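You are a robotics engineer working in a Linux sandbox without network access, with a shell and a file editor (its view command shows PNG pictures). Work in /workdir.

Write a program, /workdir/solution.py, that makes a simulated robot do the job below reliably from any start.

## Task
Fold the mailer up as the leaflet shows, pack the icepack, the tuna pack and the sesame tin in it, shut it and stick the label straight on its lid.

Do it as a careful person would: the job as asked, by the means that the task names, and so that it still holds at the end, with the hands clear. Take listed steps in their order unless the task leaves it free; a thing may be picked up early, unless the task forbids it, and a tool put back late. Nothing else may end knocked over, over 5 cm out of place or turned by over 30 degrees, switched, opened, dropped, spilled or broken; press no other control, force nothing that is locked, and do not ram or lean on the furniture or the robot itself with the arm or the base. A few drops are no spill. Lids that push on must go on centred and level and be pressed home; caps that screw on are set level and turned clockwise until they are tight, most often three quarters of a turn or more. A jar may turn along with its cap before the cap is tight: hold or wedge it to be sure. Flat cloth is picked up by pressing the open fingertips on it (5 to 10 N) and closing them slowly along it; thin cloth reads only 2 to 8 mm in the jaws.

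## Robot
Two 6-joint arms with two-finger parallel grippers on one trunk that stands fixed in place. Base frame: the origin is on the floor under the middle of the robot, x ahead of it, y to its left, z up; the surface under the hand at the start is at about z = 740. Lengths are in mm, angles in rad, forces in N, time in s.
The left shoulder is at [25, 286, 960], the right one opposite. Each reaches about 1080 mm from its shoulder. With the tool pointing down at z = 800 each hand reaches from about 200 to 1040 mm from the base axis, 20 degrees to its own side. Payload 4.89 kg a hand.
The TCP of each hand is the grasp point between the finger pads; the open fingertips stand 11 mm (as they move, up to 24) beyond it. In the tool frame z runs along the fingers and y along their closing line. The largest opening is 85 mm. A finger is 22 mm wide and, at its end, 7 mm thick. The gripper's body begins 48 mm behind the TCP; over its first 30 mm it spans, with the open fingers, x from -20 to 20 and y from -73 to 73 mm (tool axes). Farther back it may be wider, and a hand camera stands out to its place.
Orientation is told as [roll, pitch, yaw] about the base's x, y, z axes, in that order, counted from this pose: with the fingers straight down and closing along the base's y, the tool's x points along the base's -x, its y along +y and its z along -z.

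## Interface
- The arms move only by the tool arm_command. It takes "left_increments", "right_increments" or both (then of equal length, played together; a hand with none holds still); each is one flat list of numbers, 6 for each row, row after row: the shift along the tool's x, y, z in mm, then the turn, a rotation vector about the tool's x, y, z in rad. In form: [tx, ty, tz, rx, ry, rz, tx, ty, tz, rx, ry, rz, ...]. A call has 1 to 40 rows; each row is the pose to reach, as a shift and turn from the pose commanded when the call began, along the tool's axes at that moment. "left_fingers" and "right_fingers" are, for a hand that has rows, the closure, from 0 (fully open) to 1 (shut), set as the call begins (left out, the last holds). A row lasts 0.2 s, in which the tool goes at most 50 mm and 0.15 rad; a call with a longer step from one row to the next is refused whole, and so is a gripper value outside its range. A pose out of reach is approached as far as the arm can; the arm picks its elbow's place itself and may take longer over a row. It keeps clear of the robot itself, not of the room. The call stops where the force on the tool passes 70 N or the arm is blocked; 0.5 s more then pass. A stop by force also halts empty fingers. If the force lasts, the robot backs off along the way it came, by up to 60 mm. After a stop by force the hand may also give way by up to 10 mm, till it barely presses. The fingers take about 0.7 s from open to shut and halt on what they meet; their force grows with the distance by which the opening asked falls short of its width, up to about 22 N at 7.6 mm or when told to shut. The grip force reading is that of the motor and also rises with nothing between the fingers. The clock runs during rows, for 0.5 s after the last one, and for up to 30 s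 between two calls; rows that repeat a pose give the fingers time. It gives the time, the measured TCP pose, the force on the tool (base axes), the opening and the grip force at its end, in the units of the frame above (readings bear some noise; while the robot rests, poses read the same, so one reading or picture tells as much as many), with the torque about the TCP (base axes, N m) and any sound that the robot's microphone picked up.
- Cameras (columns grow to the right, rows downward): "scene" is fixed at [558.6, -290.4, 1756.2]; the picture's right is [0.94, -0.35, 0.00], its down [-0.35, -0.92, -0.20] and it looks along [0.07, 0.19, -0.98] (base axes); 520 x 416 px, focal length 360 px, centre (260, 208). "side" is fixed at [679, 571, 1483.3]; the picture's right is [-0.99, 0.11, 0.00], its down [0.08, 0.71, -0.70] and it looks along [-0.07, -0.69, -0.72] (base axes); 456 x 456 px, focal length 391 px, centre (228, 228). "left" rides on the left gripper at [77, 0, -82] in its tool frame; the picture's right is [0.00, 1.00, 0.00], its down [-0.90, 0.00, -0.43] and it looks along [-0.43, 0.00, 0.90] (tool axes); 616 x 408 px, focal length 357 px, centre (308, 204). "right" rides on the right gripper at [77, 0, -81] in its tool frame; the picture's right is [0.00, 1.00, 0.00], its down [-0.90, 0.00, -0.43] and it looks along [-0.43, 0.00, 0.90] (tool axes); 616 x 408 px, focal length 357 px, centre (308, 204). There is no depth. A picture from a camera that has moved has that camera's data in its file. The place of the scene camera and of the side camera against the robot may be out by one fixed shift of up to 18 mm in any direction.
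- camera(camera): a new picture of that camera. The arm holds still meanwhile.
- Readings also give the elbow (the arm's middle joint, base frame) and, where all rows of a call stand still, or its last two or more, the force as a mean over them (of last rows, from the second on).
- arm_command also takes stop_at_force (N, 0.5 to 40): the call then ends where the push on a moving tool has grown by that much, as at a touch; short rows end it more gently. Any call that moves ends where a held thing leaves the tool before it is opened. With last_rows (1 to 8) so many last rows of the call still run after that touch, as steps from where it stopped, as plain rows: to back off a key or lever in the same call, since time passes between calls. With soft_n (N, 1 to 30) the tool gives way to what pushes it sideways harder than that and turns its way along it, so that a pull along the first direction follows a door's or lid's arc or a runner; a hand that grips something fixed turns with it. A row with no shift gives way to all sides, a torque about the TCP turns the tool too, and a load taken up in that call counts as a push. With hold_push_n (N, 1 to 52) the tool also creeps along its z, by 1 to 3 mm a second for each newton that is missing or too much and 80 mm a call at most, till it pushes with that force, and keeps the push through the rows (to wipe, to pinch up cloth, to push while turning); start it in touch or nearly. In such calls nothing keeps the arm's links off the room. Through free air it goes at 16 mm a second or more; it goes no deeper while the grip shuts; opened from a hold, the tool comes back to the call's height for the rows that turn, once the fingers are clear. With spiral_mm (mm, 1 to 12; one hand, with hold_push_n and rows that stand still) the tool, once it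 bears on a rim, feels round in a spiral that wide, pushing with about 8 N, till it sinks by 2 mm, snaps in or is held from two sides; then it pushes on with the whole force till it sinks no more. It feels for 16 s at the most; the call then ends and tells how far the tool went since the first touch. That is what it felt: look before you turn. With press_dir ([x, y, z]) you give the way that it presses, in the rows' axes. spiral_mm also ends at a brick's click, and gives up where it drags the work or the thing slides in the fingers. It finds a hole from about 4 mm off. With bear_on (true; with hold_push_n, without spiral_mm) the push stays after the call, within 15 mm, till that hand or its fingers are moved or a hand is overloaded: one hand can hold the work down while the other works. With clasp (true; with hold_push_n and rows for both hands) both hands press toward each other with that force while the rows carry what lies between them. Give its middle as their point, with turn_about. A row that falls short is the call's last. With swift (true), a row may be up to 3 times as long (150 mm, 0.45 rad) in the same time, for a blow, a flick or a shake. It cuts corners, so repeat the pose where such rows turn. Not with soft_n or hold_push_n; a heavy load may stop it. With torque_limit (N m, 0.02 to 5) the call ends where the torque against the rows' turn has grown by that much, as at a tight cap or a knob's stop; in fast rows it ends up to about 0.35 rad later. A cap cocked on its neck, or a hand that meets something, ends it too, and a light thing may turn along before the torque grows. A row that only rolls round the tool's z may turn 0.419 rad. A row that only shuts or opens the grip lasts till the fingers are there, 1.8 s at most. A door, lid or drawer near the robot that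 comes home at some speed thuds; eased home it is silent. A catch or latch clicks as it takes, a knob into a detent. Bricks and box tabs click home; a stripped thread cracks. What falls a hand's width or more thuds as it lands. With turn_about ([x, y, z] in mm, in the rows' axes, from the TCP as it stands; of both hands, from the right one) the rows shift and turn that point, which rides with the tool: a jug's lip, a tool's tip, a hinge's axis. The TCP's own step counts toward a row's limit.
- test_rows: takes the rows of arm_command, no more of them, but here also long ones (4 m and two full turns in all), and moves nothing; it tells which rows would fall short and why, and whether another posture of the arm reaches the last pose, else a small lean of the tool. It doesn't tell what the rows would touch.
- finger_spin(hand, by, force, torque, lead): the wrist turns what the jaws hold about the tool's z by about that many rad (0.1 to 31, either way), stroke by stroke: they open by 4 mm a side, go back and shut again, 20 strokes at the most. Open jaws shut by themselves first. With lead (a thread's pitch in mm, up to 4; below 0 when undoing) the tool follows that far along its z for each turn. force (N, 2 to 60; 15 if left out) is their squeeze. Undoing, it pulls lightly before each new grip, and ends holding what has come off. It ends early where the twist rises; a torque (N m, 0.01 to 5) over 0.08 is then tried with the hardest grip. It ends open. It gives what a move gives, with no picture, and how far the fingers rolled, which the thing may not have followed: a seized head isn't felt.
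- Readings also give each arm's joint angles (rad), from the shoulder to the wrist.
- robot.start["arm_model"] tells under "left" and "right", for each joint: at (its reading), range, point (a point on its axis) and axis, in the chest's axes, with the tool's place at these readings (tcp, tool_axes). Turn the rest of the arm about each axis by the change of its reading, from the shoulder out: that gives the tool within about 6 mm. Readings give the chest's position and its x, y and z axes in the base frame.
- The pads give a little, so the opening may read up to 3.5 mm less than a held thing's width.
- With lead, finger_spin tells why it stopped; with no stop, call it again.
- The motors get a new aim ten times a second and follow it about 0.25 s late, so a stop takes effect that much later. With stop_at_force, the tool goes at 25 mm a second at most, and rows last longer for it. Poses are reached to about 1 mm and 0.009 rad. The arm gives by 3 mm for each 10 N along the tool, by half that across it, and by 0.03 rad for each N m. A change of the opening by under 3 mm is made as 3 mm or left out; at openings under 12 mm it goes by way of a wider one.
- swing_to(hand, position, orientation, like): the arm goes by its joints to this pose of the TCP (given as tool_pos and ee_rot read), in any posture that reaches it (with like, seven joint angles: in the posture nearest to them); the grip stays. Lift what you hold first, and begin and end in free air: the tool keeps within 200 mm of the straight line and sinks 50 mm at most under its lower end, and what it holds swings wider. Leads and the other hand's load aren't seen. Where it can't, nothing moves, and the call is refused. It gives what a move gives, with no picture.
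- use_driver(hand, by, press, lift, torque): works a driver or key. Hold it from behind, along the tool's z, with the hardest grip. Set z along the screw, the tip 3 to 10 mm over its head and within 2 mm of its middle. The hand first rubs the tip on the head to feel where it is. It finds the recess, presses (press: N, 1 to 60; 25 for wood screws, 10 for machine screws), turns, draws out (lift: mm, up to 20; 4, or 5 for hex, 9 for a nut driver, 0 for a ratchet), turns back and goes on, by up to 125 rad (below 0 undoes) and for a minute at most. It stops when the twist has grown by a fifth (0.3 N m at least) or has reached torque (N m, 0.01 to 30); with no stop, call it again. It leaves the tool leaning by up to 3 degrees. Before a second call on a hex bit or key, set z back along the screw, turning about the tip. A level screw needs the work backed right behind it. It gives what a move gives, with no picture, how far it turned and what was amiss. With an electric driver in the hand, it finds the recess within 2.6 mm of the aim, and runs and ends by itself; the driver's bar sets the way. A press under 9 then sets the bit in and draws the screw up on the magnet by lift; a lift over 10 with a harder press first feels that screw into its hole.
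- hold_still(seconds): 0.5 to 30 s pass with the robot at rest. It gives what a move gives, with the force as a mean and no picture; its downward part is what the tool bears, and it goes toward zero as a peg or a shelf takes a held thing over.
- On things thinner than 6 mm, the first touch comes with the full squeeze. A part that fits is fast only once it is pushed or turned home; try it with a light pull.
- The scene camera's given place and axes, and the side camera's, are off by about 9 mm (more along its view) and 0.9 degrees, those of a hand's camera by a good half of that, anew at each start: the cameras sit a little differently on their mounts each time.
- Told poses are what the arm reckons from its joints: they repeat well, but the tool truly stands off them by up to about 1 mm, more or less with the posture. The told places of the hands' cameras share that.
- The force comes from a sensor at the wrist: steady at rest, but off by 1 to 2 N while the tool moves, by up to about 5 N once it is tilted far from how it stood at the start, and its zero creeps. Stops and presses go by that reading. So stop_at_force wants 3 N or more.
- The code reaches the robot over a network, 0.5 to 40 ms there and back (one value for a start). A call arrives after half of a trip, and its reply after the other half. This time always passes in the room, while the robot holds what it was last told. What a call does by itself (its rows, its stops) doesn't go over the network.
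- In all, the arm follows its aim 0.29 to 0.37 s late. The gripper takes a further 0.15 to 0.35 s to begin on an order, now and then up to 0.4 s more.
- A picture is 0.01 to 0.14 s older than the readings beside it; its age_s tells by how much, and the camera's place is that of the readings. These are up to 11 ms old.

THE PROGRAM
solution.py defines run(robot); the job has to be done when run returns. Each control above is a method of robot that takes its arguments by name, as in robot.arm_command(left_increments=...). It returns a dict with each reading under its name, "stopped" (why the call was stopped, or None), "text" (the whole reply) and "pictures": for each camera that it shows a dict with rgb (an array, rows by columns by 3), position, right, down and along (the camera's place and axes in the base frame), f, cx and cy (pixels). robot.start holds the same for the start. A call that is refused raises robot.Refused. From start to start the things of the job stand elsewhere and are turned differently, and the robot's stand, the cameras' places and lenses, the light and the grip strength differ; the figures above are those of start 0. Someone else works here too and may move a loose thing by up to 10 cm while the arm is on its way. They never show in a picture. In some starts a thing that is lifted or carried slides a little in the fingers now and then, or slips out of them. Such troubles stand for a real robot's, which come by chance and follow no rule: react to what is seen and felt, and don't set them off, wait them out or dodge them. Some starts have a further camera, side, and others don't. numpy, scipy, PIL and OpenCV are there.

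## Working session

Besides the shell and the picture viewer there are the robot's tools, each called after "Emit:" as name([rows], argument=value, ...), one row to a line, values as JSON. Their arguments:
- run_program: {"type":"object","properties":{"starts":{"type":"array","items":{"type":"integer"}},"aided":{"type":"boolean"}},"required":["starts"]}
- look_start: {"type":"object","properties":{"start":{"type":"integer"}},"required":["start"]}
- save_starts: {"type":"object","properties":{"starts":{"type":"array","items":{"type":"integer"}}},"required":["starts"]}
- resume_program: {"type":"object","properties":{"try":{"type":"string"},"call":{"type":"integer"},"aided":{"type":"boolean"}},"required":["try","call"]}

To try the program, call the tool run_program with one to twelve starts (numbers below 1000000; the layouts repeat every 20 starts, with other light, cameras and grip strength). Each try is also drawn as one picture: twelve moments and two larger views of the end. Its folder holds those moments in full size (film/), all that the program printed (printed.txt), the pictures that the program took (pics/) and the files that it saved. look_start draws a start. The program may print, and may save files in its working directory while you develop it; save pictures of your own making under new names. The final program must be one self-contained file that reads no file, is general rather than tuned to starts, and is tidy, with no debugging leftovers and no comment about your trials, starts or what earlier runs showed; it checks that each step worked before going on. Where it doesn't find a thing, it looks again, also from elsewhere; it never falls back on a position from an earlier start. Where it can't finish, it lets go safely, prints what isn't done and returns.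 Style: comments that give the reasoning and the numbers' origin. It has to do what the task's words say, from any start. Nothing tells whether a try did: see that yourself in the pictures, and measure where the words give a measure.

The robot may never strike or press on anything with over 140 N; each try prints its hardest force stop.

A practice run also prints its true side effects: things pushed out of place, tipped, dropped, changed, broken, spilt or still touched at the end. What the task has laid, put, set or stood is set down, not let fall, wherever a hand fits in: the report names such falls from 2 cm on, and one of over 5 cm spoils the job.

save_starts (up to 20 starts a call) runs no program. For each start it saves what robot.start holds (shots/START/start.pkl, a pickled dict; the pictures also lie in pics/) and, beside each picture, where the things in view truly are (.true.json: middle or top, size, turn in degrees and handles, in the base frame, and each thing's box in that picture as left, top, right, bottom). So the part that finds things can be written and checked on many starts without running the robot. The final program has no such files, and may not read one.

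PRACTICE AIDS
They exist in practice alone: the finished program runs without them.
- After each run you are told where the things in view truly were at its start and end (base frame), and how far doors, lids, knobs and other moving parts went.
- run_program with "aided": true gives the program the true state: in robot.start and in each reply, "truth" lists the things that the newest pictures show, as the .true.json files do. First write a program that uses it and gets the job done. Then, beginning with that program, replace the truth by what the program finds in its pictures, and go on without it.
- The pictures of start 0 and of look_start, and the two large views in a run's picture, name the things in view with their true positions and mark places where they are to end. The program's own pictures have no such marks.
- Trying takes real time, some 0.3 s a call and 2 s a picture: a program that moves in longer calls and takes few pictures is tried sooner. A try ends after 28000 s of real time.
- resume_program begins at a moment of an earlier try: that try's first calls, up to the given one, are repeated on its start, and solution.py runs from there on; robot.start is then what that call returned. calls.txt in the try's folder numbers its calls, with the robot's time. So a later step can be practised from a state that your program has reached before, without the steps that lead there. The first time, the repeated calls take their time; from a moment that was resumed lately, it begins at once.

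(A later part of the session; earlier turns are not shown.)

```bash
cd /workdir && cat src/40_arms.py src/50_room.py
```

```text
# ---------------------------------------------------------------- tool poses

Pose = namedtuple("Pose", "position axes")
FULL_GAP = 85.0
SHUT_TIP = vec(0, 0, 24)
CAMERA_ON_TOOL, CAMERA_TILT = vec(77, 0, -82), 25.5


def pointing(along, camera):
    """Tool axes with the fingers along that direction and the camera's side toward the other."""
    z = unit(along)
    x = unit(camera - z * (z @ camera))
    return np.column_stack([x, np.cross(z, x), z])


def lean(x, y, camera=-EX):
    """Tool axes with the fingers down and the wrist leaning by these angles toward +x and +y."""
    return pointing(-vec(sin(x) / cos(x), sin(y) / cos(y), 1), camera)


def between_tips(gap):
    """The tool's point midway between the fingertips, which swing back on 57 mm links as they open."""
    return vec(0, 0, 24.2 - 0.93 * (57.1 - np.sqrt(57.1 ** 2 - (gap / 2 - 5) ** 2)))


def pad_end(axes, gap, side):
    """The tool's point at the end of the pad of the finger on that side."""
    return between_tips(gap) + EY * np.sign(axes[:, 1] @ side) * gap / 2


def foremost(axes, direction, gap=0, side=None):
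    """The tool's point that meets a plane first: on the shut tips, or on the finger on that side."""
    # A fingertip's corners: across its width, out from the pad's face and back from its end.
    corners = np.array([(sign * x, y, -z) for sign in (1, -1) for x, y, z in (
        (9, 0, 0), (11, 0, 2), (9, 6.5, 0), (11, 6.5, 2), (7.5, 13, 6.5))])
    if side is None:
        corners = corners[corners[:, 1] > 0]
        corners = np.vstack([corners, corners * (1, -1, 1)]) + SHUT_TIP
    else:
        corners = corners * (1, np.sign(axes[:, 1] @ side), 1) + pad_end(axes, gap, side)
    ahead = axes.T @ direction
    depths = corners @ ahead
    # Corners within a millimetre or so of each other share the contact.
    middle = np.average(corners, axis=0, weights=np.exp((depths - depths.max()) / 0.7))
    return middle + ahead * (depths.max() - middle @ ahead)


def tip_at(point, axes, on_tool=SHUT_TIP):
    """The pose with these axes that brings that point of the tool to the point."""
    return Pose(np.asarray(point, float) - axes @ on_tool, axes)


def touching(point, axes, direction=-UP):
    """The pose in which the shut fingertips, going in that direction, just touch at the point."""
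    return tip_at(point, axes, foremost(axes, direction))


def camera_at(position, target, fingers=EX):
    """The pose in which the camera looks from there at the target, the fingers to that side of it."""
    axes = pointing(np.subtract(target, position), -fingers) @ turn(EY, CAMERA_TILT)
    return tip_at(position, axes, CAMERA_ON_TOOL)


def shifted(pose, by):
    return Pose(pose.position + by, pose.axes)


def swung(pose, centre, axis, angle):
    swing = turn(axis, angle)
    return Pose(centre + swing @ (pose.position - centre), swing @ pose.axes)


class Frame(namedtuple("Frame", "place mirror")):
    """A thing's frame, with y reversed if mirror is -1. The gripper is its own mirror image."""

    @property
    def axes(self):
        return self.place.axes * (1, self.mirror, 1)

    def to_base(self, pose):
        return Pose(self.place.origin + self.axes @ pose.position, self.axes @ pose.axes * (1, self.mirror, 1))

    def from_base(self, pose):
        return Pose((pose.position - self.place.origin) @ self.axes, self.axes.T @ pose.axes * (1, self.mirror, 1))


# ---------------------------------------------------------------- moving the arms

class Arms:
    """Both hands, moved through poses given in the frame that the work is done in."""

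    def __init__(self, robot):
        self.robot, self.readings = robot, robot.start
        self.frame = Frame(Place(0, 0, 0), 1)
        self.hands = {side: Hand(self, side) for side in ("left", "right")}
        self.clicked = False

    def move(self, paths, gaps=None, step=40, dwell=0, **options):
        """Take hands through their poses together, step mm a row; True if a touch ended it."""
        hands, count = list(paths), max(map(len, paths.values()))
        stations = [[self.frame.to_base(path[min(i, len(path) - 1)]) for path in paths.values()] for i in range(count)]
        for hand, end in zip(hands, stations[-1]):
            # A guessed command may be askew by 0.009 rad, which adds up to several mm on a long way.
            if hand.guessed and not hand.loaded and np.linalg.norm(end.position - hand.commanded.position) > 120:
                hand.relax()
        rows = self.fill_in(hands, stations + stations[-1:] * dwell, step)
        for hand, gap in (gaps or {}).items():
            if gap is not None:
                options[f"{hand.side}_fingers"] = float(np.clip(1 - gap / FULL_GAP, 0, 1))
        while rows:
            stopped = self.send(hands, rows[:40], options)
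            if stopped and "held thing left" in stopped:
                # Said also when a pinched flap springs out of opening fingers. Steps that carry
                # something check their grip themselves.
                rows = self.fill_in(hands, rows[int(re.search(r"row (\d+)", stopped).group(1)) - 1:], step)
            elif stopped and "stop_at_force" not in options:
                raise Setback(stopped)
            elif stopped:
                return True
            else:
                rows = rows[40:]
        for hand in hands:
            hand.settle("hold_push_n" in options)
        return False

    @staticmethod
    def fill_in(hands, stations, step):
        """Rows through the stations, at most step mm and 0.13 rad apart (the robot allows 0.15)."""
        rows = []
        for starts, ends in zip([[hand.commanded for hand in hands]] + stations, stations):
            legs = [(a, b.position - a.position, Rotation.from_matrix(a.axes.T @ b.axes).as_rotvec())
                    for a, b in zip(starts, ends)]
            size = max(max(np.linalg.norm(shift) / step, np.linalg.norm(spin) / 0.13, 1) for _, shift, spin in legs)
            rows += [[Pose(a.position + shift * part, a.axes @ Rotation.from_rotvec(spin * part).as_matrix())
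                      for a, shift, spin in legs] for part in steps(0, size, 1)[1:] / size]
        return rows

    def send(self, hands, rows, options):
        increments = {}
        for hand, poses in zip(hands, zip(*rows)):
            origin, axes = hand.commanded
            increments[f"{hand.side}_increments"] = [float(value) for pose in poses for value in (
                *(pose.position - origin) @ axes, *Rotation.from_matrix(axes.T @ pose.axes).as_rotvec())]
        self.readings = self.robot.arm_command(**increments, **options)
        self.clicked |= "click" in str(self.readings.get("heard"))
        for hand, pose in zip(hands, rows[-1]):
            hand.commanded = pose
        if self.readings["stopped"]:
            for hand in self.hands.values():
                hand.guess_command()
        return self.readings["stopped"]


class Hand:
    """One hand. Rows count from the commanded pose, which the robot doesn't tell; it is tracked here."""

    def __init__(self, arms, side):
        self.arms, self.side = arms, side
        self.commanded, self.guessed, self.loaded = self.measured, True, False
        self.mount = np.zeros(6)

    def reading(self, name):
        return self.arms.readings[f"{self.side}_{name}"]

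    @property
    def measured(self):
        axes = Rotation.from_euler("xyz", self.reading("ee_rot")).as_matrix() * (-1, 1, -1)
        return Pose(np.array(self.reading("tool_pos"), float), axes)

    @property
    def pose(self):
        return self.arms.frame.from_base(self.measured)

    @property
    def aim(self):
        return self.arms.frame.from_base(self.commanded)

    @property
    def gap(self):
        return self.reading("finger_gap")

    @property
    def force(self):
        force = self.arms.readings.get(f"{self.side}_mean force", self.reading("contact_force"))
        return np.array(force, float) @ self.arms.frame.axes

    def point(self, on_tool=SHUT_TIP):
        return self.pose.position + self.pose.axes @ on_tool

    def settle(self, pushing):
        """Bring the tracked command up to date, and make sure that the pose was reached."""
        load = np.linalg.norm(self.force)
        if pushing or self.loaded:
            # A held push moves the command unseen. It equals the reading again once the hand is free.
            self.guess_command()
            self.loaded = pushing or load > 6
        elif np.linalg.norm(self.measured.position - self.commanded.position) > 8 + 0.45 * load:
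            raise Setback(f"the {self.side} hand fell short of its pose")

    def guess_command(self):
        self.commanded, self.guessed = self.measured, True

    def relax(self):
        """Make the measured pose the commanded one, whatever that had become; this ends any push."""
        self.guess_command()
        with suppress(self.arms.robot.Refused):
            self.arms.readings = self.arms.robot.swing_to(
                hand=self.side, position=self.reading("tool_pos"), orientation=self.reading("ee_rot"),
                like=self.reading("joint angles"))
            self.guessed = self.loaded = False

    def move(self, *path, gap=None, **options):
        return self.arms.move({self: list(path)}, {self: gap}, **options)

    def shift(self, by, **options):
        return self.move(shifted(self.aim, np.asarray(by, float)), **options)

    def grip(self, gap, dwell=4):
        self.move(self.aim, gap=gap, dwell=dwell)

    def push(self, force, direction, *path, **options):
        """Push that way with that force, along the path or on the spot."""
        press = self.commanded.axes.T @ self.arms.frame.axes @ unit(direction)
        self.move(*(path or [self.aim]), hold_push_n=force, press_dir=press.tolist(), **options)

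    def view(self):
        return View(self.side, self.arms.robot.camera(camera=self.side)["pictures"][self.side], self.mount)


# ---------------------------------------------------------------- choosing where to work

def zone(*boxes):
    """Points that fill boxes given as (x from, x to, y from, y to)."""
    return np.array([(x, y, 0) for x0, x1, y0, y1 in boxes for x in steps(x0, x1, 25) for y in steps(y0, y1, 25)])


# What the card and the hands sweep in the mailer's frame, with the worker on the -y side: first
# below the top of the tray's goods, then below the top of the feeder. Last, how far to either side
# of the robot the arms can do that work.
Sweep = namedtuple("Sweep", "low high aside", defaults=[170])
BLANK = zone((-122, 195, -136, 136), (-53, 53, -238, 238), (195, 286, -90, 90))
BOX, OPEN_LID, HOLDING_DOWN = (-53, 53, -90, 90), (-53, 190, -140, 140), (-110, 50, 150, 290)
WALL_SWEEP = Sweep(np.vstack([BLANK, zone((130, 260, -140, -50), (-30, 10, 150, 260))]),
                   zone((130, 320, -250, -50), HOLDING_DOWN))
EARS_SWEEP = Sweep(zone((-130, 130, -270, -85), (-53, 53, -238, 260)), zone((-220, 180, -320, 0), HOLDING_DOWN))
SIDE_WALL_SWEEP = Sweep(zone((-35, 20, -370, -238), (-53, 53, -238, 90)), zone((-110, 50, -400, -90)), 220)
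PACKING_SWEEP = Sweep(zone(BOX, (-53, 150, -190, -90)), zone(OPEN_LID))
WING_SWEEP = Sweep(zone(BOX), zone(OPEN_LID, (25, 85, -335, -90)))


def mirrored(sweep, mirror):
    return sweep._replace(low=sweep.low * (1, mirror, 1), high=sweep.high * (1, mirror, 1))


class Room:
    """A map of the table's free top: whatever looked like wood in any picture, and the blank."""

    CELL = 5
    XS, YS = np.arange(200, 1300, CELL), np.arange(-900, 900, CELL)

    def __init__(self, views, mailer, goods, label):
        free, edges = np.zeros((len(self.XS), len(self.YS)), np.uint8), []
        for view in views:
            # The floor is a third as bright as the table, and everything else is greyer or bluer.
            lit = view.warm & (view.smooth[..., 1] > 0.6 * np.percentile(view.smooth[..., 1][view.warm], 85))
            tint = np.log(view.smooth[..., 1:] / view.smooth[..., :1])
            wood = (abs(tint - np.median(tint[lit], axis=0)) < (0.14, 0.3)).all(axis=2)
            free |= view.from_above(wood, self.XS, self.YS, 0) > 0.5
            table = view.from_above(lit, self.XS, view.pose()[0][1] + np.arange(-300, 300, 10), 0)
            edges.append(self.XS[np.argmax(table.mean(axis=1) > 0.35)])
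        self.edge = np.median(edges[:4])
        # The blank may be 10 mm off while the cameras' mounts are unknown.
        for panel in PANELS.values():
            self.mark(free, mailer.place.to_base([(x, y, 0) for x, y in panel.outline]), 10, 1)
        free[self.XS < self.edge + 15] = 1
        free = cv2.morphologyEx(free, cv2.MORPH_CLOSE, square(4))
        self.mark(free, label.to_base(zone((-23, 23, -45, 45))), 10, 0)
        # The shiny tray mirrors the wood in places. It reaches 70 and 48 mm from a long good's middle.
        free_above = free.copy()
        tray = [place.to_base(zone((-70, 70, -48, 48))) for good, place in goods.items() if place and not good.round]
        if tray:
            self.mark(free, np.vstack(tray), 0, 0)
            self.mark(free_above, np.vstack(tray), 30, 1)
        self.margins = [self.CELL * (cv2.distanceTransform(area, cv2.DIST_L2, 5)
                                     - cv2.distanceTransform(1 - area, cv2.DIST_L2, 5)) for area in (free, free_above)]

    def cells(self, points):
        return (points[..., 1::-1] - (self.YS[0], self.XS[0])) / self.CELL

    def mark(self, area, points, margin, value):
        hull = cv2.convexHull(np.int32(self.cells(points).round()))
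        cv2.fillConvexPoly(area, hull, value)
        cv2.polylines(area, [hull], True, value, max(2 * margin // self.CELL, 1))

    def clearance(self, sweep, places):
        """How far the sweep keeps from everything else, with the mailer at each of these places."""
        x, y, yaw = np.array(places).T[..., None]
        least = np.inf
        for (along, across, _), margin in zip((sweep.low.T, sweep.high.T), self.margins):
            placed = np.stack([x + along * cos(yaw) - across * sin(yaw), y + along * sin(yaw) + across * cos(yaw)], -1)
            least = np.minimum(least, sample(margin, self.cells(placed)).min(axis=1))
        return least

    def best_place(self, sweeps, now):
        """The place for this work, and its merit in mm of clearance."""
        nearest, aside = max(self.edge + 70, 505), min(sweep.aside for sweep in sweeps)
        places = [now] + [Place(x, y, yaw) for x in nearest + np.arange(0, 61, 10)
                          for y in np.arange(-aside, aside + 1, 10) for yaw in (-5, 0, 5)]
        x, y, yaw = np.array(places).T
        clearance = np.min([self.clearance(sweep, places) for sweep in sweeps], axis=0)
        # The floor has to lie on the table, and the wrists have to clear the robot's trunk yet be
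        # within reach. A finger that feels for the front wall's edge must not meet the table's instead.
        workable = ((x > nearest - 12) & (abs(y) < aside + 10) & (abs(yaw) < 8)
                    & (np.hypot(x + 100, abs(y) + 160) < 790) & (abs(x - self.edge - 126) > 9))
        # Beyond that, near and square to the robot suits both arms best.
        merit = clearance.clip(max=22) - 0.1 * abs(x - nearest) - 0.05 * abs(y) - 0.5 * abs(yaw) - 1000 * ~workable
        # Staying where it is saves a move.
        merit[0] += 8
        return places[merit.argmax()], merit.max()

    def way(self, start, end, sweep):
        """Places from start to end, bowed sideways or turning early or late if that clears more."""
        parts = steps(0, 1, 10 / max(start.distance(end), 10))[1:]
        change = vec(end.x - start.x, end.y - start.y, wrap(end.yaw - start.yaw))
        ways = [[Place(*(start + change * (t, t, t ** late) + EY * bow * sin(180 * t))) for t in parts]
                for bow in (0, 25, -25) for late in (1, 2, 0.6)]
        return max(ways, key=lambda places: self.clearance(sweep, places).clip(max=10).sum())
```

```bash
cd /workdir && cat src/60_job.py
```

```text
# ---------------------------------------------------------------- the job

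class Crease(namedtuple("Crease", "hinge flat")):
    """A point on a level crease, and the direction in which its panel lies when flat."""

    def along(self, angle):
        return self.flat * cos(angle) + UP * sin(angle)

    def inward(self, angle):
        return UP * cos(angle) - self.flat * sin(angle)

    def point(self, angle, radius, outside=0.0, y=0.0):
        """On the panel at that angle, or that far outside of its middle plane."""
        return self.hinge + self.along(angle) * radius - self.inward(angle) * outside + EY * y

    def angle(self, point):
        return np.degrees(np.arctan2((point - self.hinge) @ UP, (point - self.hinge) @ self.flat))


BACK = Crease(vec(51.5, 0, 1.5), EX)
FRONT = Crease(vec(-51.5, 0, 1.5), -EX)
SIDE_TOP = Crease(vec(-8, -83, 72), -EY)
LID_HINGE = vec(51.5, 0, 71)
LID_TOP = 72.5
LABEL_Y = -20
LABEL_DIP, LABEL_BITE = 40, 7
LABEL_GRIP = pointing((cos(LABEL_DIP), 0, -sin(LABEL_DIP)), EY)
OTHER = {"left": "right", "right": "left"}


def with_lid(angle, pose):
    """A pose given about the hinge of the upright lid, turned with the lid to that angle."""
    return shifted(swung(pose, np.zeros(3), -EY, angle), LID_HINGE)


def require(condition, complaint):
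    if not condition:
        raise Setback(complaint)


class Job:
    """The steps, each of which begins and ends with both hands up where their cameras see the mailer.

    A crease yields from about 16 degrees on and then springs back by a third of the rest, so
    every panel is bent well past the angle at which it is to stay.
    """

    def __init__(self, robot):
        self.arms = Arms(robot)
        self.mailer = self.room = self.label = None
        self.goods, self.carrying, self.latched = {}, False, set()
        self.worker, self.holder = self.arms.hands["right"], self.arms.hands["left"]

    # ------------------------------------------------------------ looking

    def take_sides(self, side):
        """Make that side's hand the worker, and work in the mailer's frame."""
        self.worker, self.holder = self.arms.hands[side], self.arms.hands[OTHER[side]]
        self.arms.frame = Frame(self.mailer.place, 1 if side == "right" else -1)

    def lookout(self, hand):
        """Beside the mailer and above the upright lid, with all of it in the picture."""
        return camera_at((-130, -210 if hand is self.worker else 210, 370), (40, 0, 50))

    def stand_by(self, *hands):
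        hands = hands or (self.worker, self.holder)
        self.take_sides(self.worker.side)
        self.arms.move({hand: [self.lookout(hand)] for hand in hands}, {hand: 0 for hand in hands}, dwell=1)

    def look_over_table(self, x):
        """Four pictures from high up that cover the table within the arms' reach."""
        self.arms.frame = Frame(Place(0, 0, 0), 1)
        hands, views = self.arms.hands.values(), []
        for ys in ((420, -100), (180, -340)):
            self.arms.move({hand: [camera_at((x, y, 540), (x + 120, y, 0))] for hand, y in zip(hands, ys)},
                           {hand: 0 for hand in hands}, dwell=1)
            views += [hand.view() for hand in hands]
        return views

    def map_table(self, views):
        """Find the blank, the goods, the label and the free room between them."""
        rough = search_mailer(views, Mailer(Place(630, 0, 0), {}), 300, 180)
        self.mailer, support = fit_mailer(views, search_mailer(views, rough, 24, 12))
        require(support > 80, "the blank was not found")
        self.goods = {good: find_good(views, good, TRAY_FLOOR + GOOD_HEIGHT) for good in GOODS}
        self.label = search_label(views, Place(700, 0, 0), 620)
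        self.room = Room(views, self.mailer, self.goods, self.label)

    def survey(self):
        """Map the table, from farther out too if something is missing; returns the pictures."""
        views = self.look_over_table(480)
        with suppress(Setback):
            self.map_table(views)
            if all(self.goods.values()):
                return views
        views += self.look_over_table(580)
        self.map_table(views)
        return views

    def loose_creases(self, mailer, expected=()):
        """How far each bent crease may be from its angle; at rest, they shift as their neighbours are folded."""
        return {name: 8 if name in expected else 5 for name, angle in mailer.folds.items()
                if name not in self.latched and (angle or name in expected)}

    def locate(self, views, expected):
        """The mailer that suits the pictures best, and whether it truly suits them."""
        guess, free = self.mailer.folded(expected), [name for name in CREASES if name not in self.latched]
        best = np.inf, guess
        for search in (lambda: guess, lambda: search_folds(views, best[1], expected),
                       lambda: search_mailer(views, guess, 140, 36),
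                       lambda: search_folds(views, search_mailer(views, self.mailer, 140, 36), expected),
                       lambda: search_folds(views, best[1], free)):
            start = search()
            loose = self.loose_creases(start, expected)
            mailer, support = fit_mailer(views, start, loose)
            # A panel that is seen edge-on can be drawn to its neighbour's edge, which the silhouette shows up.
            for name in loose:
                mailer = min(mailer, mailer.folded({name: start.folds.get(name, 0)}), key=partial(mismatch, views))
            misfit = mismatch(views, mailer)
            if support > 40 and misfit < best[0]:
                best = misfit, mailer
            if best[0] < 0.008:
                break
        return best[1], best[0] < 0.03

    def look(self, expected=None, hands=None):
        """Update the mailer from the lookouts; expected holds the creases that were just worked on."""
        hands = hands or (self.worker, self.holder)
        for attempt in range(3):
            self.stand_by(*hands)
            views = [hand.view() for hand in hands] if attempt < 2 else self.look_over_table(480)
            mailer, seen = self.locate(views, expected or {})
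            moved = mailer.place.distance(self.mailer.place)
            self.mailer = mailer
            self.take_sides(self.worker.side)
            if seen and moved < 40 and attempt < 2:
                return
        self.stand_by(*hands)
        self.mailer, seen = self.locate([hand.view() for hand in hands], expected or {})
        self.take_sides(self.worker.side)
        require(seen, "the mailer doesn't look as it should")

    def check_unmoved(self, slack=7):
        """Just before a hand lands: is the mailer still where it was seen?"""
        mailer, support = fit_mailer([self.worker.view()], self.mailer, self.loose_creases(self.mailer))
        require(support > 25 and mailer.place.distance(self.mailer.place) < slack, "the mailer has been moved")

    def calibrate(self):
        """Find how each camera sits on its mount, from the flat blank seen in three directions."""
        views = []
        for side in self.arms.hands:
            self.take_sides(side)
            self.stand_by()
            views.append(self.worker.view())
            aside = shifted(self.lookout(self.holder), vec(0, 130, 0))
            for fingers in (vec(0.3, 1, 0), vec(0.3, -1, 0)):
                self.arms.move({self.worker: [camera_at((0, -30, 330), (30, 0, 0), fingers)], self.holder: [aside]},
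                               dwell=1)
                views.append(self.worker.view())
        self.stand_by()
        mounts = {side: hand.mount for side, hand in self.arms.hands.items()}
        self.mailer, support = fit_mailer(views, self.mailer, mounts=mounts)
        if support < 500 or mismatch(views, self.mailer) > 0.01:
            for mount in mounts.values():
                mount[:] = 0
            raise Setback("the pictures of the blank don't agree")

    # ------------------------------------------------------------ holding and moving the mailer

    def hold_down(self, x, y, force=45):
        """The holder presses on the flat card there, leaning out of the worker's way."""
        poses = [touching((x, y, CARD + height), lean(0, 50)) for height in (45, 15, 7, 1)]
        self.holder.move(poses[0], gap=0)
        if self.worker.aim.position[2] > 250:
            self.check_unmoved()
        self.holder.move(*poses[1:], step=30)
        self.holder.push(force, -UP, dwell=8, bear_on=True)

    def lift_holder(self):
        # The arm is sprung by 0.3 mm for each newton, which has to be given back first.
        self.holder.shift(UP * 30, step=6)

    def pinch_front_wall(self, sweep=None):
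        """The holder takes the front wall near its own end, and brings the mailer to where there is room."""
        holder, axes = self.holder, lean(0, 30, EY)
        pinch = tip_at((-51.5, 45, 48), axes, between_tips(3))
        holder.move(shifted(pinch, vec(-3, 25, 60)), gap=58)
        self.check_unmoved()
        holder.move(shifted(pinch, vec(-3, 10, 20)), pinch, step=15, dwell=1)
        holder.grip(0, dwell=5)
        require(1.5 < holder.gap < 5, "the front wall isn't in the fingers")
        if sweep:
            start = self.mailer.place
            end, _ = self.room.best_place([mirrored(sweep, self.arms.frame.mirror)], start)
            if end != start:
                way = self.room.way(start, end, Sweep(zone(BOX), zone(BOX)))
                self.arms.move({hand: self.riding(hand.aim, way) for hand in (holder, self.worker)}, step=15, dwell=1)
                self.mailer = self.mailer._replace(place=end)
                self.take_sides(self.worker.side)

    def release_front_wall(self):
        self.holder.grip(30, dwell=2)
        self.holder.shift((0, 35, 60))

    def riding(self, pose, places):
        """The path of a pose that is fixed to the mailer while this goes through those places."""
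        frame = self.arms.frame
        return [frame.from_base(Frame(place, frame.mirror).to_base(pose)) for place in places]

    def slide(self, end):
        """Each hand presses a fingertip on a side panel; rubber holds on card better than card does on wood."""
        sides = {self.worker: -1, self.holder: 1}

        def over(*heights):
            # Leaning toward the front keeps the wrists off the lid's wings, once those stand up.
            return {hand: [touching((-5 - h / 5, sign * 156, CARD + h), lean(-8, 0)) for h in heights]
                    for hand, sign in sides.items()}

        self.arms.move(over(260), dict.fromkeys(sides, 0), dwell=1)
        self.check_unmoved(25)
        self.arms.move(over(30, 8, 1))
        # 3 mm of give make 9 N.
        self.arms.move(over(-3), dwell=1)
        way = self.room.way(self.mailer.place, end, Sweep(BLANK, BLANK))
        self.arms.move({hand: self.riding(hand.aim, way) for hand in sides}, step=12, dwell=1)
        self.mailer = self.mailer._replace(place=end)
        self.take_sides(self.worker.side)
        self.arms.move(over(10, 260))

    def make_room(self, sweep):
        """Slide the blank to where the worker has room for this sweep."""
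        for _ in range(3):
            end, _ = self.room.best_place([mirrored(sweep, self.arms.frame.mirror)], self.mailer.place)
            if end == self.mailer.place:
                return
            self.slide(end)
            self.look()

    def first_place(self):
        """The side from which to raise the walls, and a place that suits the ears too."""
        ears = [EARS_SWEEP, mirrored(EARS_SWEEP, -1)]
        plans = {side: self.room.best_place([mirrored(WALL_SWEEP, mirror)] + ears, self.mailer.place)
                 for side, mirror in (("right", 1), ("left", -1))}
        side = max(plans, key=lambda name: plans[name][1])
        return side, plans[side][0]

    def prepare(self):
        """Bring the blank within both hands' reach, and calibrate the cameras on it."""
        for _ in range(6):
            try:
                views = self.survey()
                _, place = self.first_place()
                self.take_sides("left" if self.mailer.place.y > 0 else "right")
                if place.distance(self.mailer.place) > 30:
                    self.slide(place)
                else:
                    self.calibrate()
                    self.map_table(views)
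                    return
            except Setback as setback:
                trouble = setback
                self.back_off()
            else:
                trouble = "the blank didn't slide"
        raise Setback(trouble)

    # ------------------------------------------------------------ folding

    def lift_by_edge(self, crease, y, radius, inward, camera, angle, push):
        """Lift a flat panel by the friction of one pad on its cut edge, so far that it stays ajar.

        The tool leans outward, so that the other finger clears the card. The fingertip drags on the
        table as it closes in; any higher, its rounded end would ride up over the edge.
        """
        worker, gap = self.worker, 46
        start = crease.point(0, radius, CARD / 2, y) - inward * 7
        axes = pointing(inward * sin(5) - UP * cos(5), camera)
        pad = pad_end(axes, gap, -inward)
        for _ in range(4):
            worker.move(*(tip_at(start + UP * z, axes, pad) for z in (110, 40, 6)), gap=gap, step=30, dwell=1)
            worker.move(tip_at(start - UP * 2, axes, pad), step=1.5, stop_at_force=3)
            worker.shift(inward * 7.5 - UP * 0.3, step=2)
            for _ in range(2):
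                worker.push(push, inward, dwell=5)
            held = True
            angles = np.linspace(0, angle, 4)
            for low, high in zip(angles, angles[1:]):
                origin = worker.point(pad) - crease.along(low) * radius
                path = [tip_at(origin + crease.along(a) * radius, axes, pad) for a in np.linspace(low, high, 5)[1:]]
                towards = turn(np.cross(crease.flat, UP), (low + high) / 2) @ inward
                worker.push(push, towards, *path, step=10)
                # With nothing to push against, the hand creeps on toward the crease.
                held = (worker.pose.position - path[-1].position) @ towards < 5
                if not held:
                    break
            worker.shift(crease.along(high) * 16, step=8, dwell=1)
            if held:
                return pad
        raise Setback("the edge slipped off the finger")

    def fold_back_wall(self):
        """Back wall, lid and tuck flap rise as one; the crease nearest to the floor takes the bend."""
        worker = self.worker
        self.make_room(WALL_SWEEP)
        self.hold_down(-10, 156)
        if self.mailer.folds.get("back", 0) < 9:
            # The wing's slanting rear edge is the nearest one behind the wall. With more than about
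            # 6 N on it the lid's crease would buckle.
            self.lift_by_edge(BACK, -102, 155.5, unit((-0.945, 0.326, 0)), vec(0.326, 0.945, 0), 51, 5.5)
            worker.shift((30, -40, 10), gap=0)
        else:
            worker.move(tip_at((150, -200, 200), lean(0, -20, vec(-1, 1, 0))))

        def axes(a):
            return lean(np.interp(a, (40, 90, 125, 150), (0, 15, 12, 0)), np.interp(a, (50, 110), (-50, -20)), EY)

        def under(a):
            return tip_at(BACK.point(a, 195, 14, np.interp(a, (40, 90), (-58, -50))), axes(a))

        def push(a, radius=195, y=-50):
            return touching(BACK.point(a, radius, CARD / 2, y), axes(a), BACK.inward(max(a, 90)))

        def on_wall(a):
            # From 137 degrees on, the wall's ears meet the side panels and the arm gives way by 8 mm.
            return shifted(push(a, 58, 20), -UP * np.interp(a, (137, 146), (0, 8)))

        worker.move(*(tip_at(point, axes(0)) for point in ((246, -105, 100), (246, -95, 13), (246, -58, 13))), step=25)
        worker.move(*map(under, range(12, 86, 6)), *map(push, range(90, 121, 6)), step=25, dwell=1)
        slide = [push(120, 150, -30), push(120, 80, 10), on_wall(120)]
        worker.move(*slide, step=20, dwell=1)
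        worker.move(*map(on_wall, steps(124, 160, 3)), step=6)
        # The wall sinks on by some 4 degrees a second as its ears slide aside. From 156 it springs back
        # to upright, and only then are its ears low enough for the side walls to close over them.
        for _ in range(10):
            reached = BACK.angle(worker.point(foremost(axes(150), BACK.inward(150))))
            if reached > 153.5:
                break
            worker.move(on_wall(160 if reached < 149 else 157), step=6)
        worker.move(*map(on_wall, range(154, 120, -6)), *reversed(slide), *map(push, range(120, 79, -8)),
                    push(80, y=-130), step=20)
        worker.move(tip_at((40, -190, 240), lean(0, -20, vec(-1, 1, 0))))
        self.lift_holder()

    def fold_front_wall(self):
        """Raise the wall while the floor is held right behind it, then bend it over from outside."""
        worker = self.worker
        self.make_room(WALL_SWEEP)
        if self.mailer.folds.get("front", 0) < 40:
            self.hold_down(0, 66)
            pad = self.lift_by_edge(FRONT, 30, 70.5, EX, -EY, 39, 12)

            def lift(a, radius=56, y=0):
                axes = lean(np.interp(a, (50, 85), (-30, -5)), 0, -EY)
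                return tip_at(FRONT.point(a, radius, CARD / 2, y), axes, pad)

            # The outer finger goes under the wall, which rises between the two.
            below = [tip_at((x, 30, z), lift(0).axes, pad) for x, z in ((-135, 30), (-133, 5), (-112, 5))]
            rise = [lift(a, np.interp(a, (10, 40), (60, 56)), np.interp(a, (30, 80), (30, 0))) for a in steps(10, 108, 7)]
            worker.move(*below, *rise, *map(lift, steps(101, 52, 7)), lift(52, 100), step=12, dwell=1)
            self.lift_holder()
        self.hold_down(10, 156)

        def over(a, ahead=0.0):
            axes = lean(np.interp(a, (60, 100, 150), (-45, -30, -25)), 0, -EY)
            give = vec(ahead, 0, -np.interp(a, (137, 146), (0, 8)))
            return touching(FRONT.point(a, 57, CARD / 2, 20) + give, axes, FRONT.inward(max(a, 70)))

        worker.move(shifted(over(35), vec(-40, 0, 40)), shifted(over(35), -EX * 25), over(35), gap=0, dwell=1)
        ahead = 0.0
        for low, high in ((35, 136), (136, 141), (141, 146), (146, 150), (150, 154)):
            worker.move(*(over(a, ahead) for a in steps(low, high, 5)[1:]), step=8, dwell=2)
            # The sprung arm would shove the blank along; give way to that push.
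            ahead += 0.2 * (worker.force[0] + 2) - 0.8 * (high > 140)
        worker.move(*map(over, range(148, 70, -6)), step=10, dwell=1)
        worker.shift((-30, 0, 60))
        self.lift_holder()

    def fold_ears(self):
        """Push the two ears on the worker's side round until they nearly lie on their walls."""
        worker = self.worker
        self.make_room(EARS_SWEEP)
        self.hold_down(0, 156, 35)
        for sign, wall in ((1, "back"), (-1, "front")):
            def push(a):
                radius, height, slant = (np.interp(a, (60, 100), ends) for ends in ((42, 34), (22, 15), (-60, -55)))
                along, outside = vec(-sign * sin(a), -cos(a), 0), vec(sign * cos(a), -sin(a), 0)
                axes = lean(sign * np.interp(a, (0, 90, 160), (25, 0, -10)), slant)
                contact = foremost(axes, -outside)
                pose = tip_at(vec(sign * 52.5, -85, 0) + along * radius + outside * CARD / 2, axes, contact)
                return shifted(pose, UP * (height - pose.position[2] - 22 * axes[2, 2]))

            start = min(self.mailer.folds.get(f"{worker.side} {wall} ear", 0), -15) - 25
            behind = push(start)
            worker.move(shifted(behind, vec(-0.4 * behind.position[0], -90, 70)), shifted(behind, vec(0, -45, 10)),
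                        behind, gap=0)
            worker.move(*map(push, steps(start + 10, 162, 10)), step=12, dwell=3)
            worker.move(*map(push, steps(152, 70, 10)), step=12, dwell=1)
            worker.shift((0, -50, 30))
        if all(self.mailer.folds.get(f"{self.holder.side} {ear}", 0) > 60 for ear in ("front ear", "back ear")):
            self.right_back_wall()
        self.lift_holder()

    def right_back_wall(self):
        """Folding its ears has opened the back wall by a few degrees; a push on the tuck flap restores it."""
        def push(a):
            return touching(BACK.point(a, 205, CARD / 2, -35), lean(12, -20), -EX)

        self.worker.move(shifted(push(68), vec(-90, -150, 40)), shifted(push(68), vec(0, -80, 50)),
                         *map(push, range(68, 105, 6)), dwell=1)
        self.worker.move(*map(push, range(98, 79, -6)), step=15)
        self.worker.shift((0, -130, 30))

    def raise_side_wall(self, inner_finger):
        """Lift the flat side panel with one finger, and carry its inner wall over the top."""
        worker, holder, level = self.worker, self.holder, self.holder.aim
        outer = Crease(vec(SIDE_TOP.hinge[0], -88.5, 1.5), -EY)

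        def rolled(a):
            # About the floor's far edge, which lifts the side panel enough for a finger to go under.
            return swung(level, vec(0, 88.5, 0), -EX, a)

        def low(y, z):
            return tip_at((outer.hinge[0], y, z), lean(0, -50))

        def under(a, gap=0):
            axes = lean(np.interp(a, (30, 80), (0, -8)), np.interp(a, (25, 70), (-50, -15)))
            return tip_at(outer.point(a, 122, 14 if gap else 8), axes, pad_end(axes, gap, EY))

        worker.move(low(-275, 60), gap=0)
        self.arms.move({holder: [rolled(4), rolled(8)], worker: [low(-260, 30), low(-255, 10)]}, step=12, dwell=1)
        worker.move(low(-212, 10), step=15)
        angles = range(10, 65, 6)
        self.arms.move({worker: [under(a) for a in angles],
                        holder: [rolled(np.interp(a, (10, 40), (8, 0))) for a in angles]}, step=15, dwell=1)
        # The fingers open while the inner one keeps the panel up; the other comes to stand outside of the wall.
        worker.move(under(64), under(64, FULL_GAP), gap=FULL_GAP, step=30, dwell=2)
        worker.move(*(under(a, FULL_GAP) for a in (72, 81, 90)),
                    *(inner_finger(SIDE_TOP.point(a, 53, np.interp(a, (100, 170), (14, 2))), FULL_GAP, -15)
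                      for a in range(100, 191, 10)), step=20, dwell=1)

    def fold_side_wall(self):
        """Raise the outer wall, roll the inner one over the ears, and push its tab into the slot."""
        worker, x = self.worker, SIDE_TOP.hinge[0]

        def inner_finger(point, gap, slant):
            axes = lean(-8, slant)
            return tip_at(point, axes, pad_end(axes, gap, EY))

        def close_in(point, slant):
            # The outer finger stays against the upright outer wall.
            gap = (point[1] + 90.5) / cos(slant)
            worker.move(inner_finger(point, gap, slant), gap=gap, step=4, dwell=1)

        self.pinch_front_wall(SIDE_WALL_SWEEP)
        if self.mailer.folds.get(f"{worker.side} outer", 0) < 12:
            self.raise_side_wall(inner_finger)
        else:
            # A wall that has sprung open again is curled. The outer finger goes under it and pushes it up.
            worker.move(*(inner_finger((x, y, z), FULL_GAP, -50) for y, z in ((-170, 140), (-150, 80), (-100, 85))),
                        inner_finger((x, -33, 105), FULL_GAP, -45), gap=FULL_GAP, step=20, dwell=1)
            for z, slant in ((85, -35), (65, -22)):
                close_in(vec(x, -33, z), slant)
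        for a, radius in ((205, 54), (220, 55), (235, 55), (250, 54), (262, 54)):
            close_in(SIDE_TOP.point(a, radius, CARD / 2) + (0, 1.5, -1), np.interp(a, (190, 250), (-15, 0)))
        self.arms.clicked = False
        for _ in range(2):
            worker.move(inner_finger((x, -80, 18), 10, 0), gap=0, dwell=4)
            require(7 < worker.gap < 17, "the side wall isn't in the fingers")
            # The pads drag the inner wall down as they slip; the tab goes home at 30 to 45 N.
            worker.shift(-UP * 28, step=3.5, dwell=2)
            worker.move(worker.pose, step=5)
            if self.arms.clicked:
                break
            worker.grip(16, dwell=2)
            worker.move(inner_finger((x, -77, 20), 16, 0), step=4)
        worker.grip(30, dwell=3)
        require(self.arms.clicked, "the side wall's tab didn't click home")
        worker.move(tip_at((x, -84, 95), lean(-8, 0)))
        seat = [touching((0, -84, z), lean(-5, 0)) for z in (84, 76, 73, 70, 67)]
        worker.move(seat[0], gap=0, dwell=3)
        worker.move(*seat[1:], step=3, dwell=2)
        worker.shift(UP * 30, step=10)
        self.release_front_wall()

    def bend_lid_back(self):
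        """The upright lid would be in the gripper's way; bent to 75 degrees it stays at about 35."""
        def push(a, away=CARD / 2):
            axes, face = lean(np.interp(a, (-75, 0), (-10, -35)), -15, -EY), turn(-EY, a)
            return touching(LID_HINGE + face @ (-away, -20, 88), axes, face @ EX)

        self.pinch_front_wall(PACKING_SWEEP)
        self.worker.move(shifted(push(0, 25), vec(-20, -60, 0)), push(0, 25), gap=0)
        self.worker.move(*map(push, steps(0, -75, 7.5)), step=15, dwell=1)
        self.worker.move(*map(push, steps(-67.5, -15, 7.5)), step=15, dwell=1)
        self.worker.shift((-30, -60, 20))
        self.release_front_wall()
```

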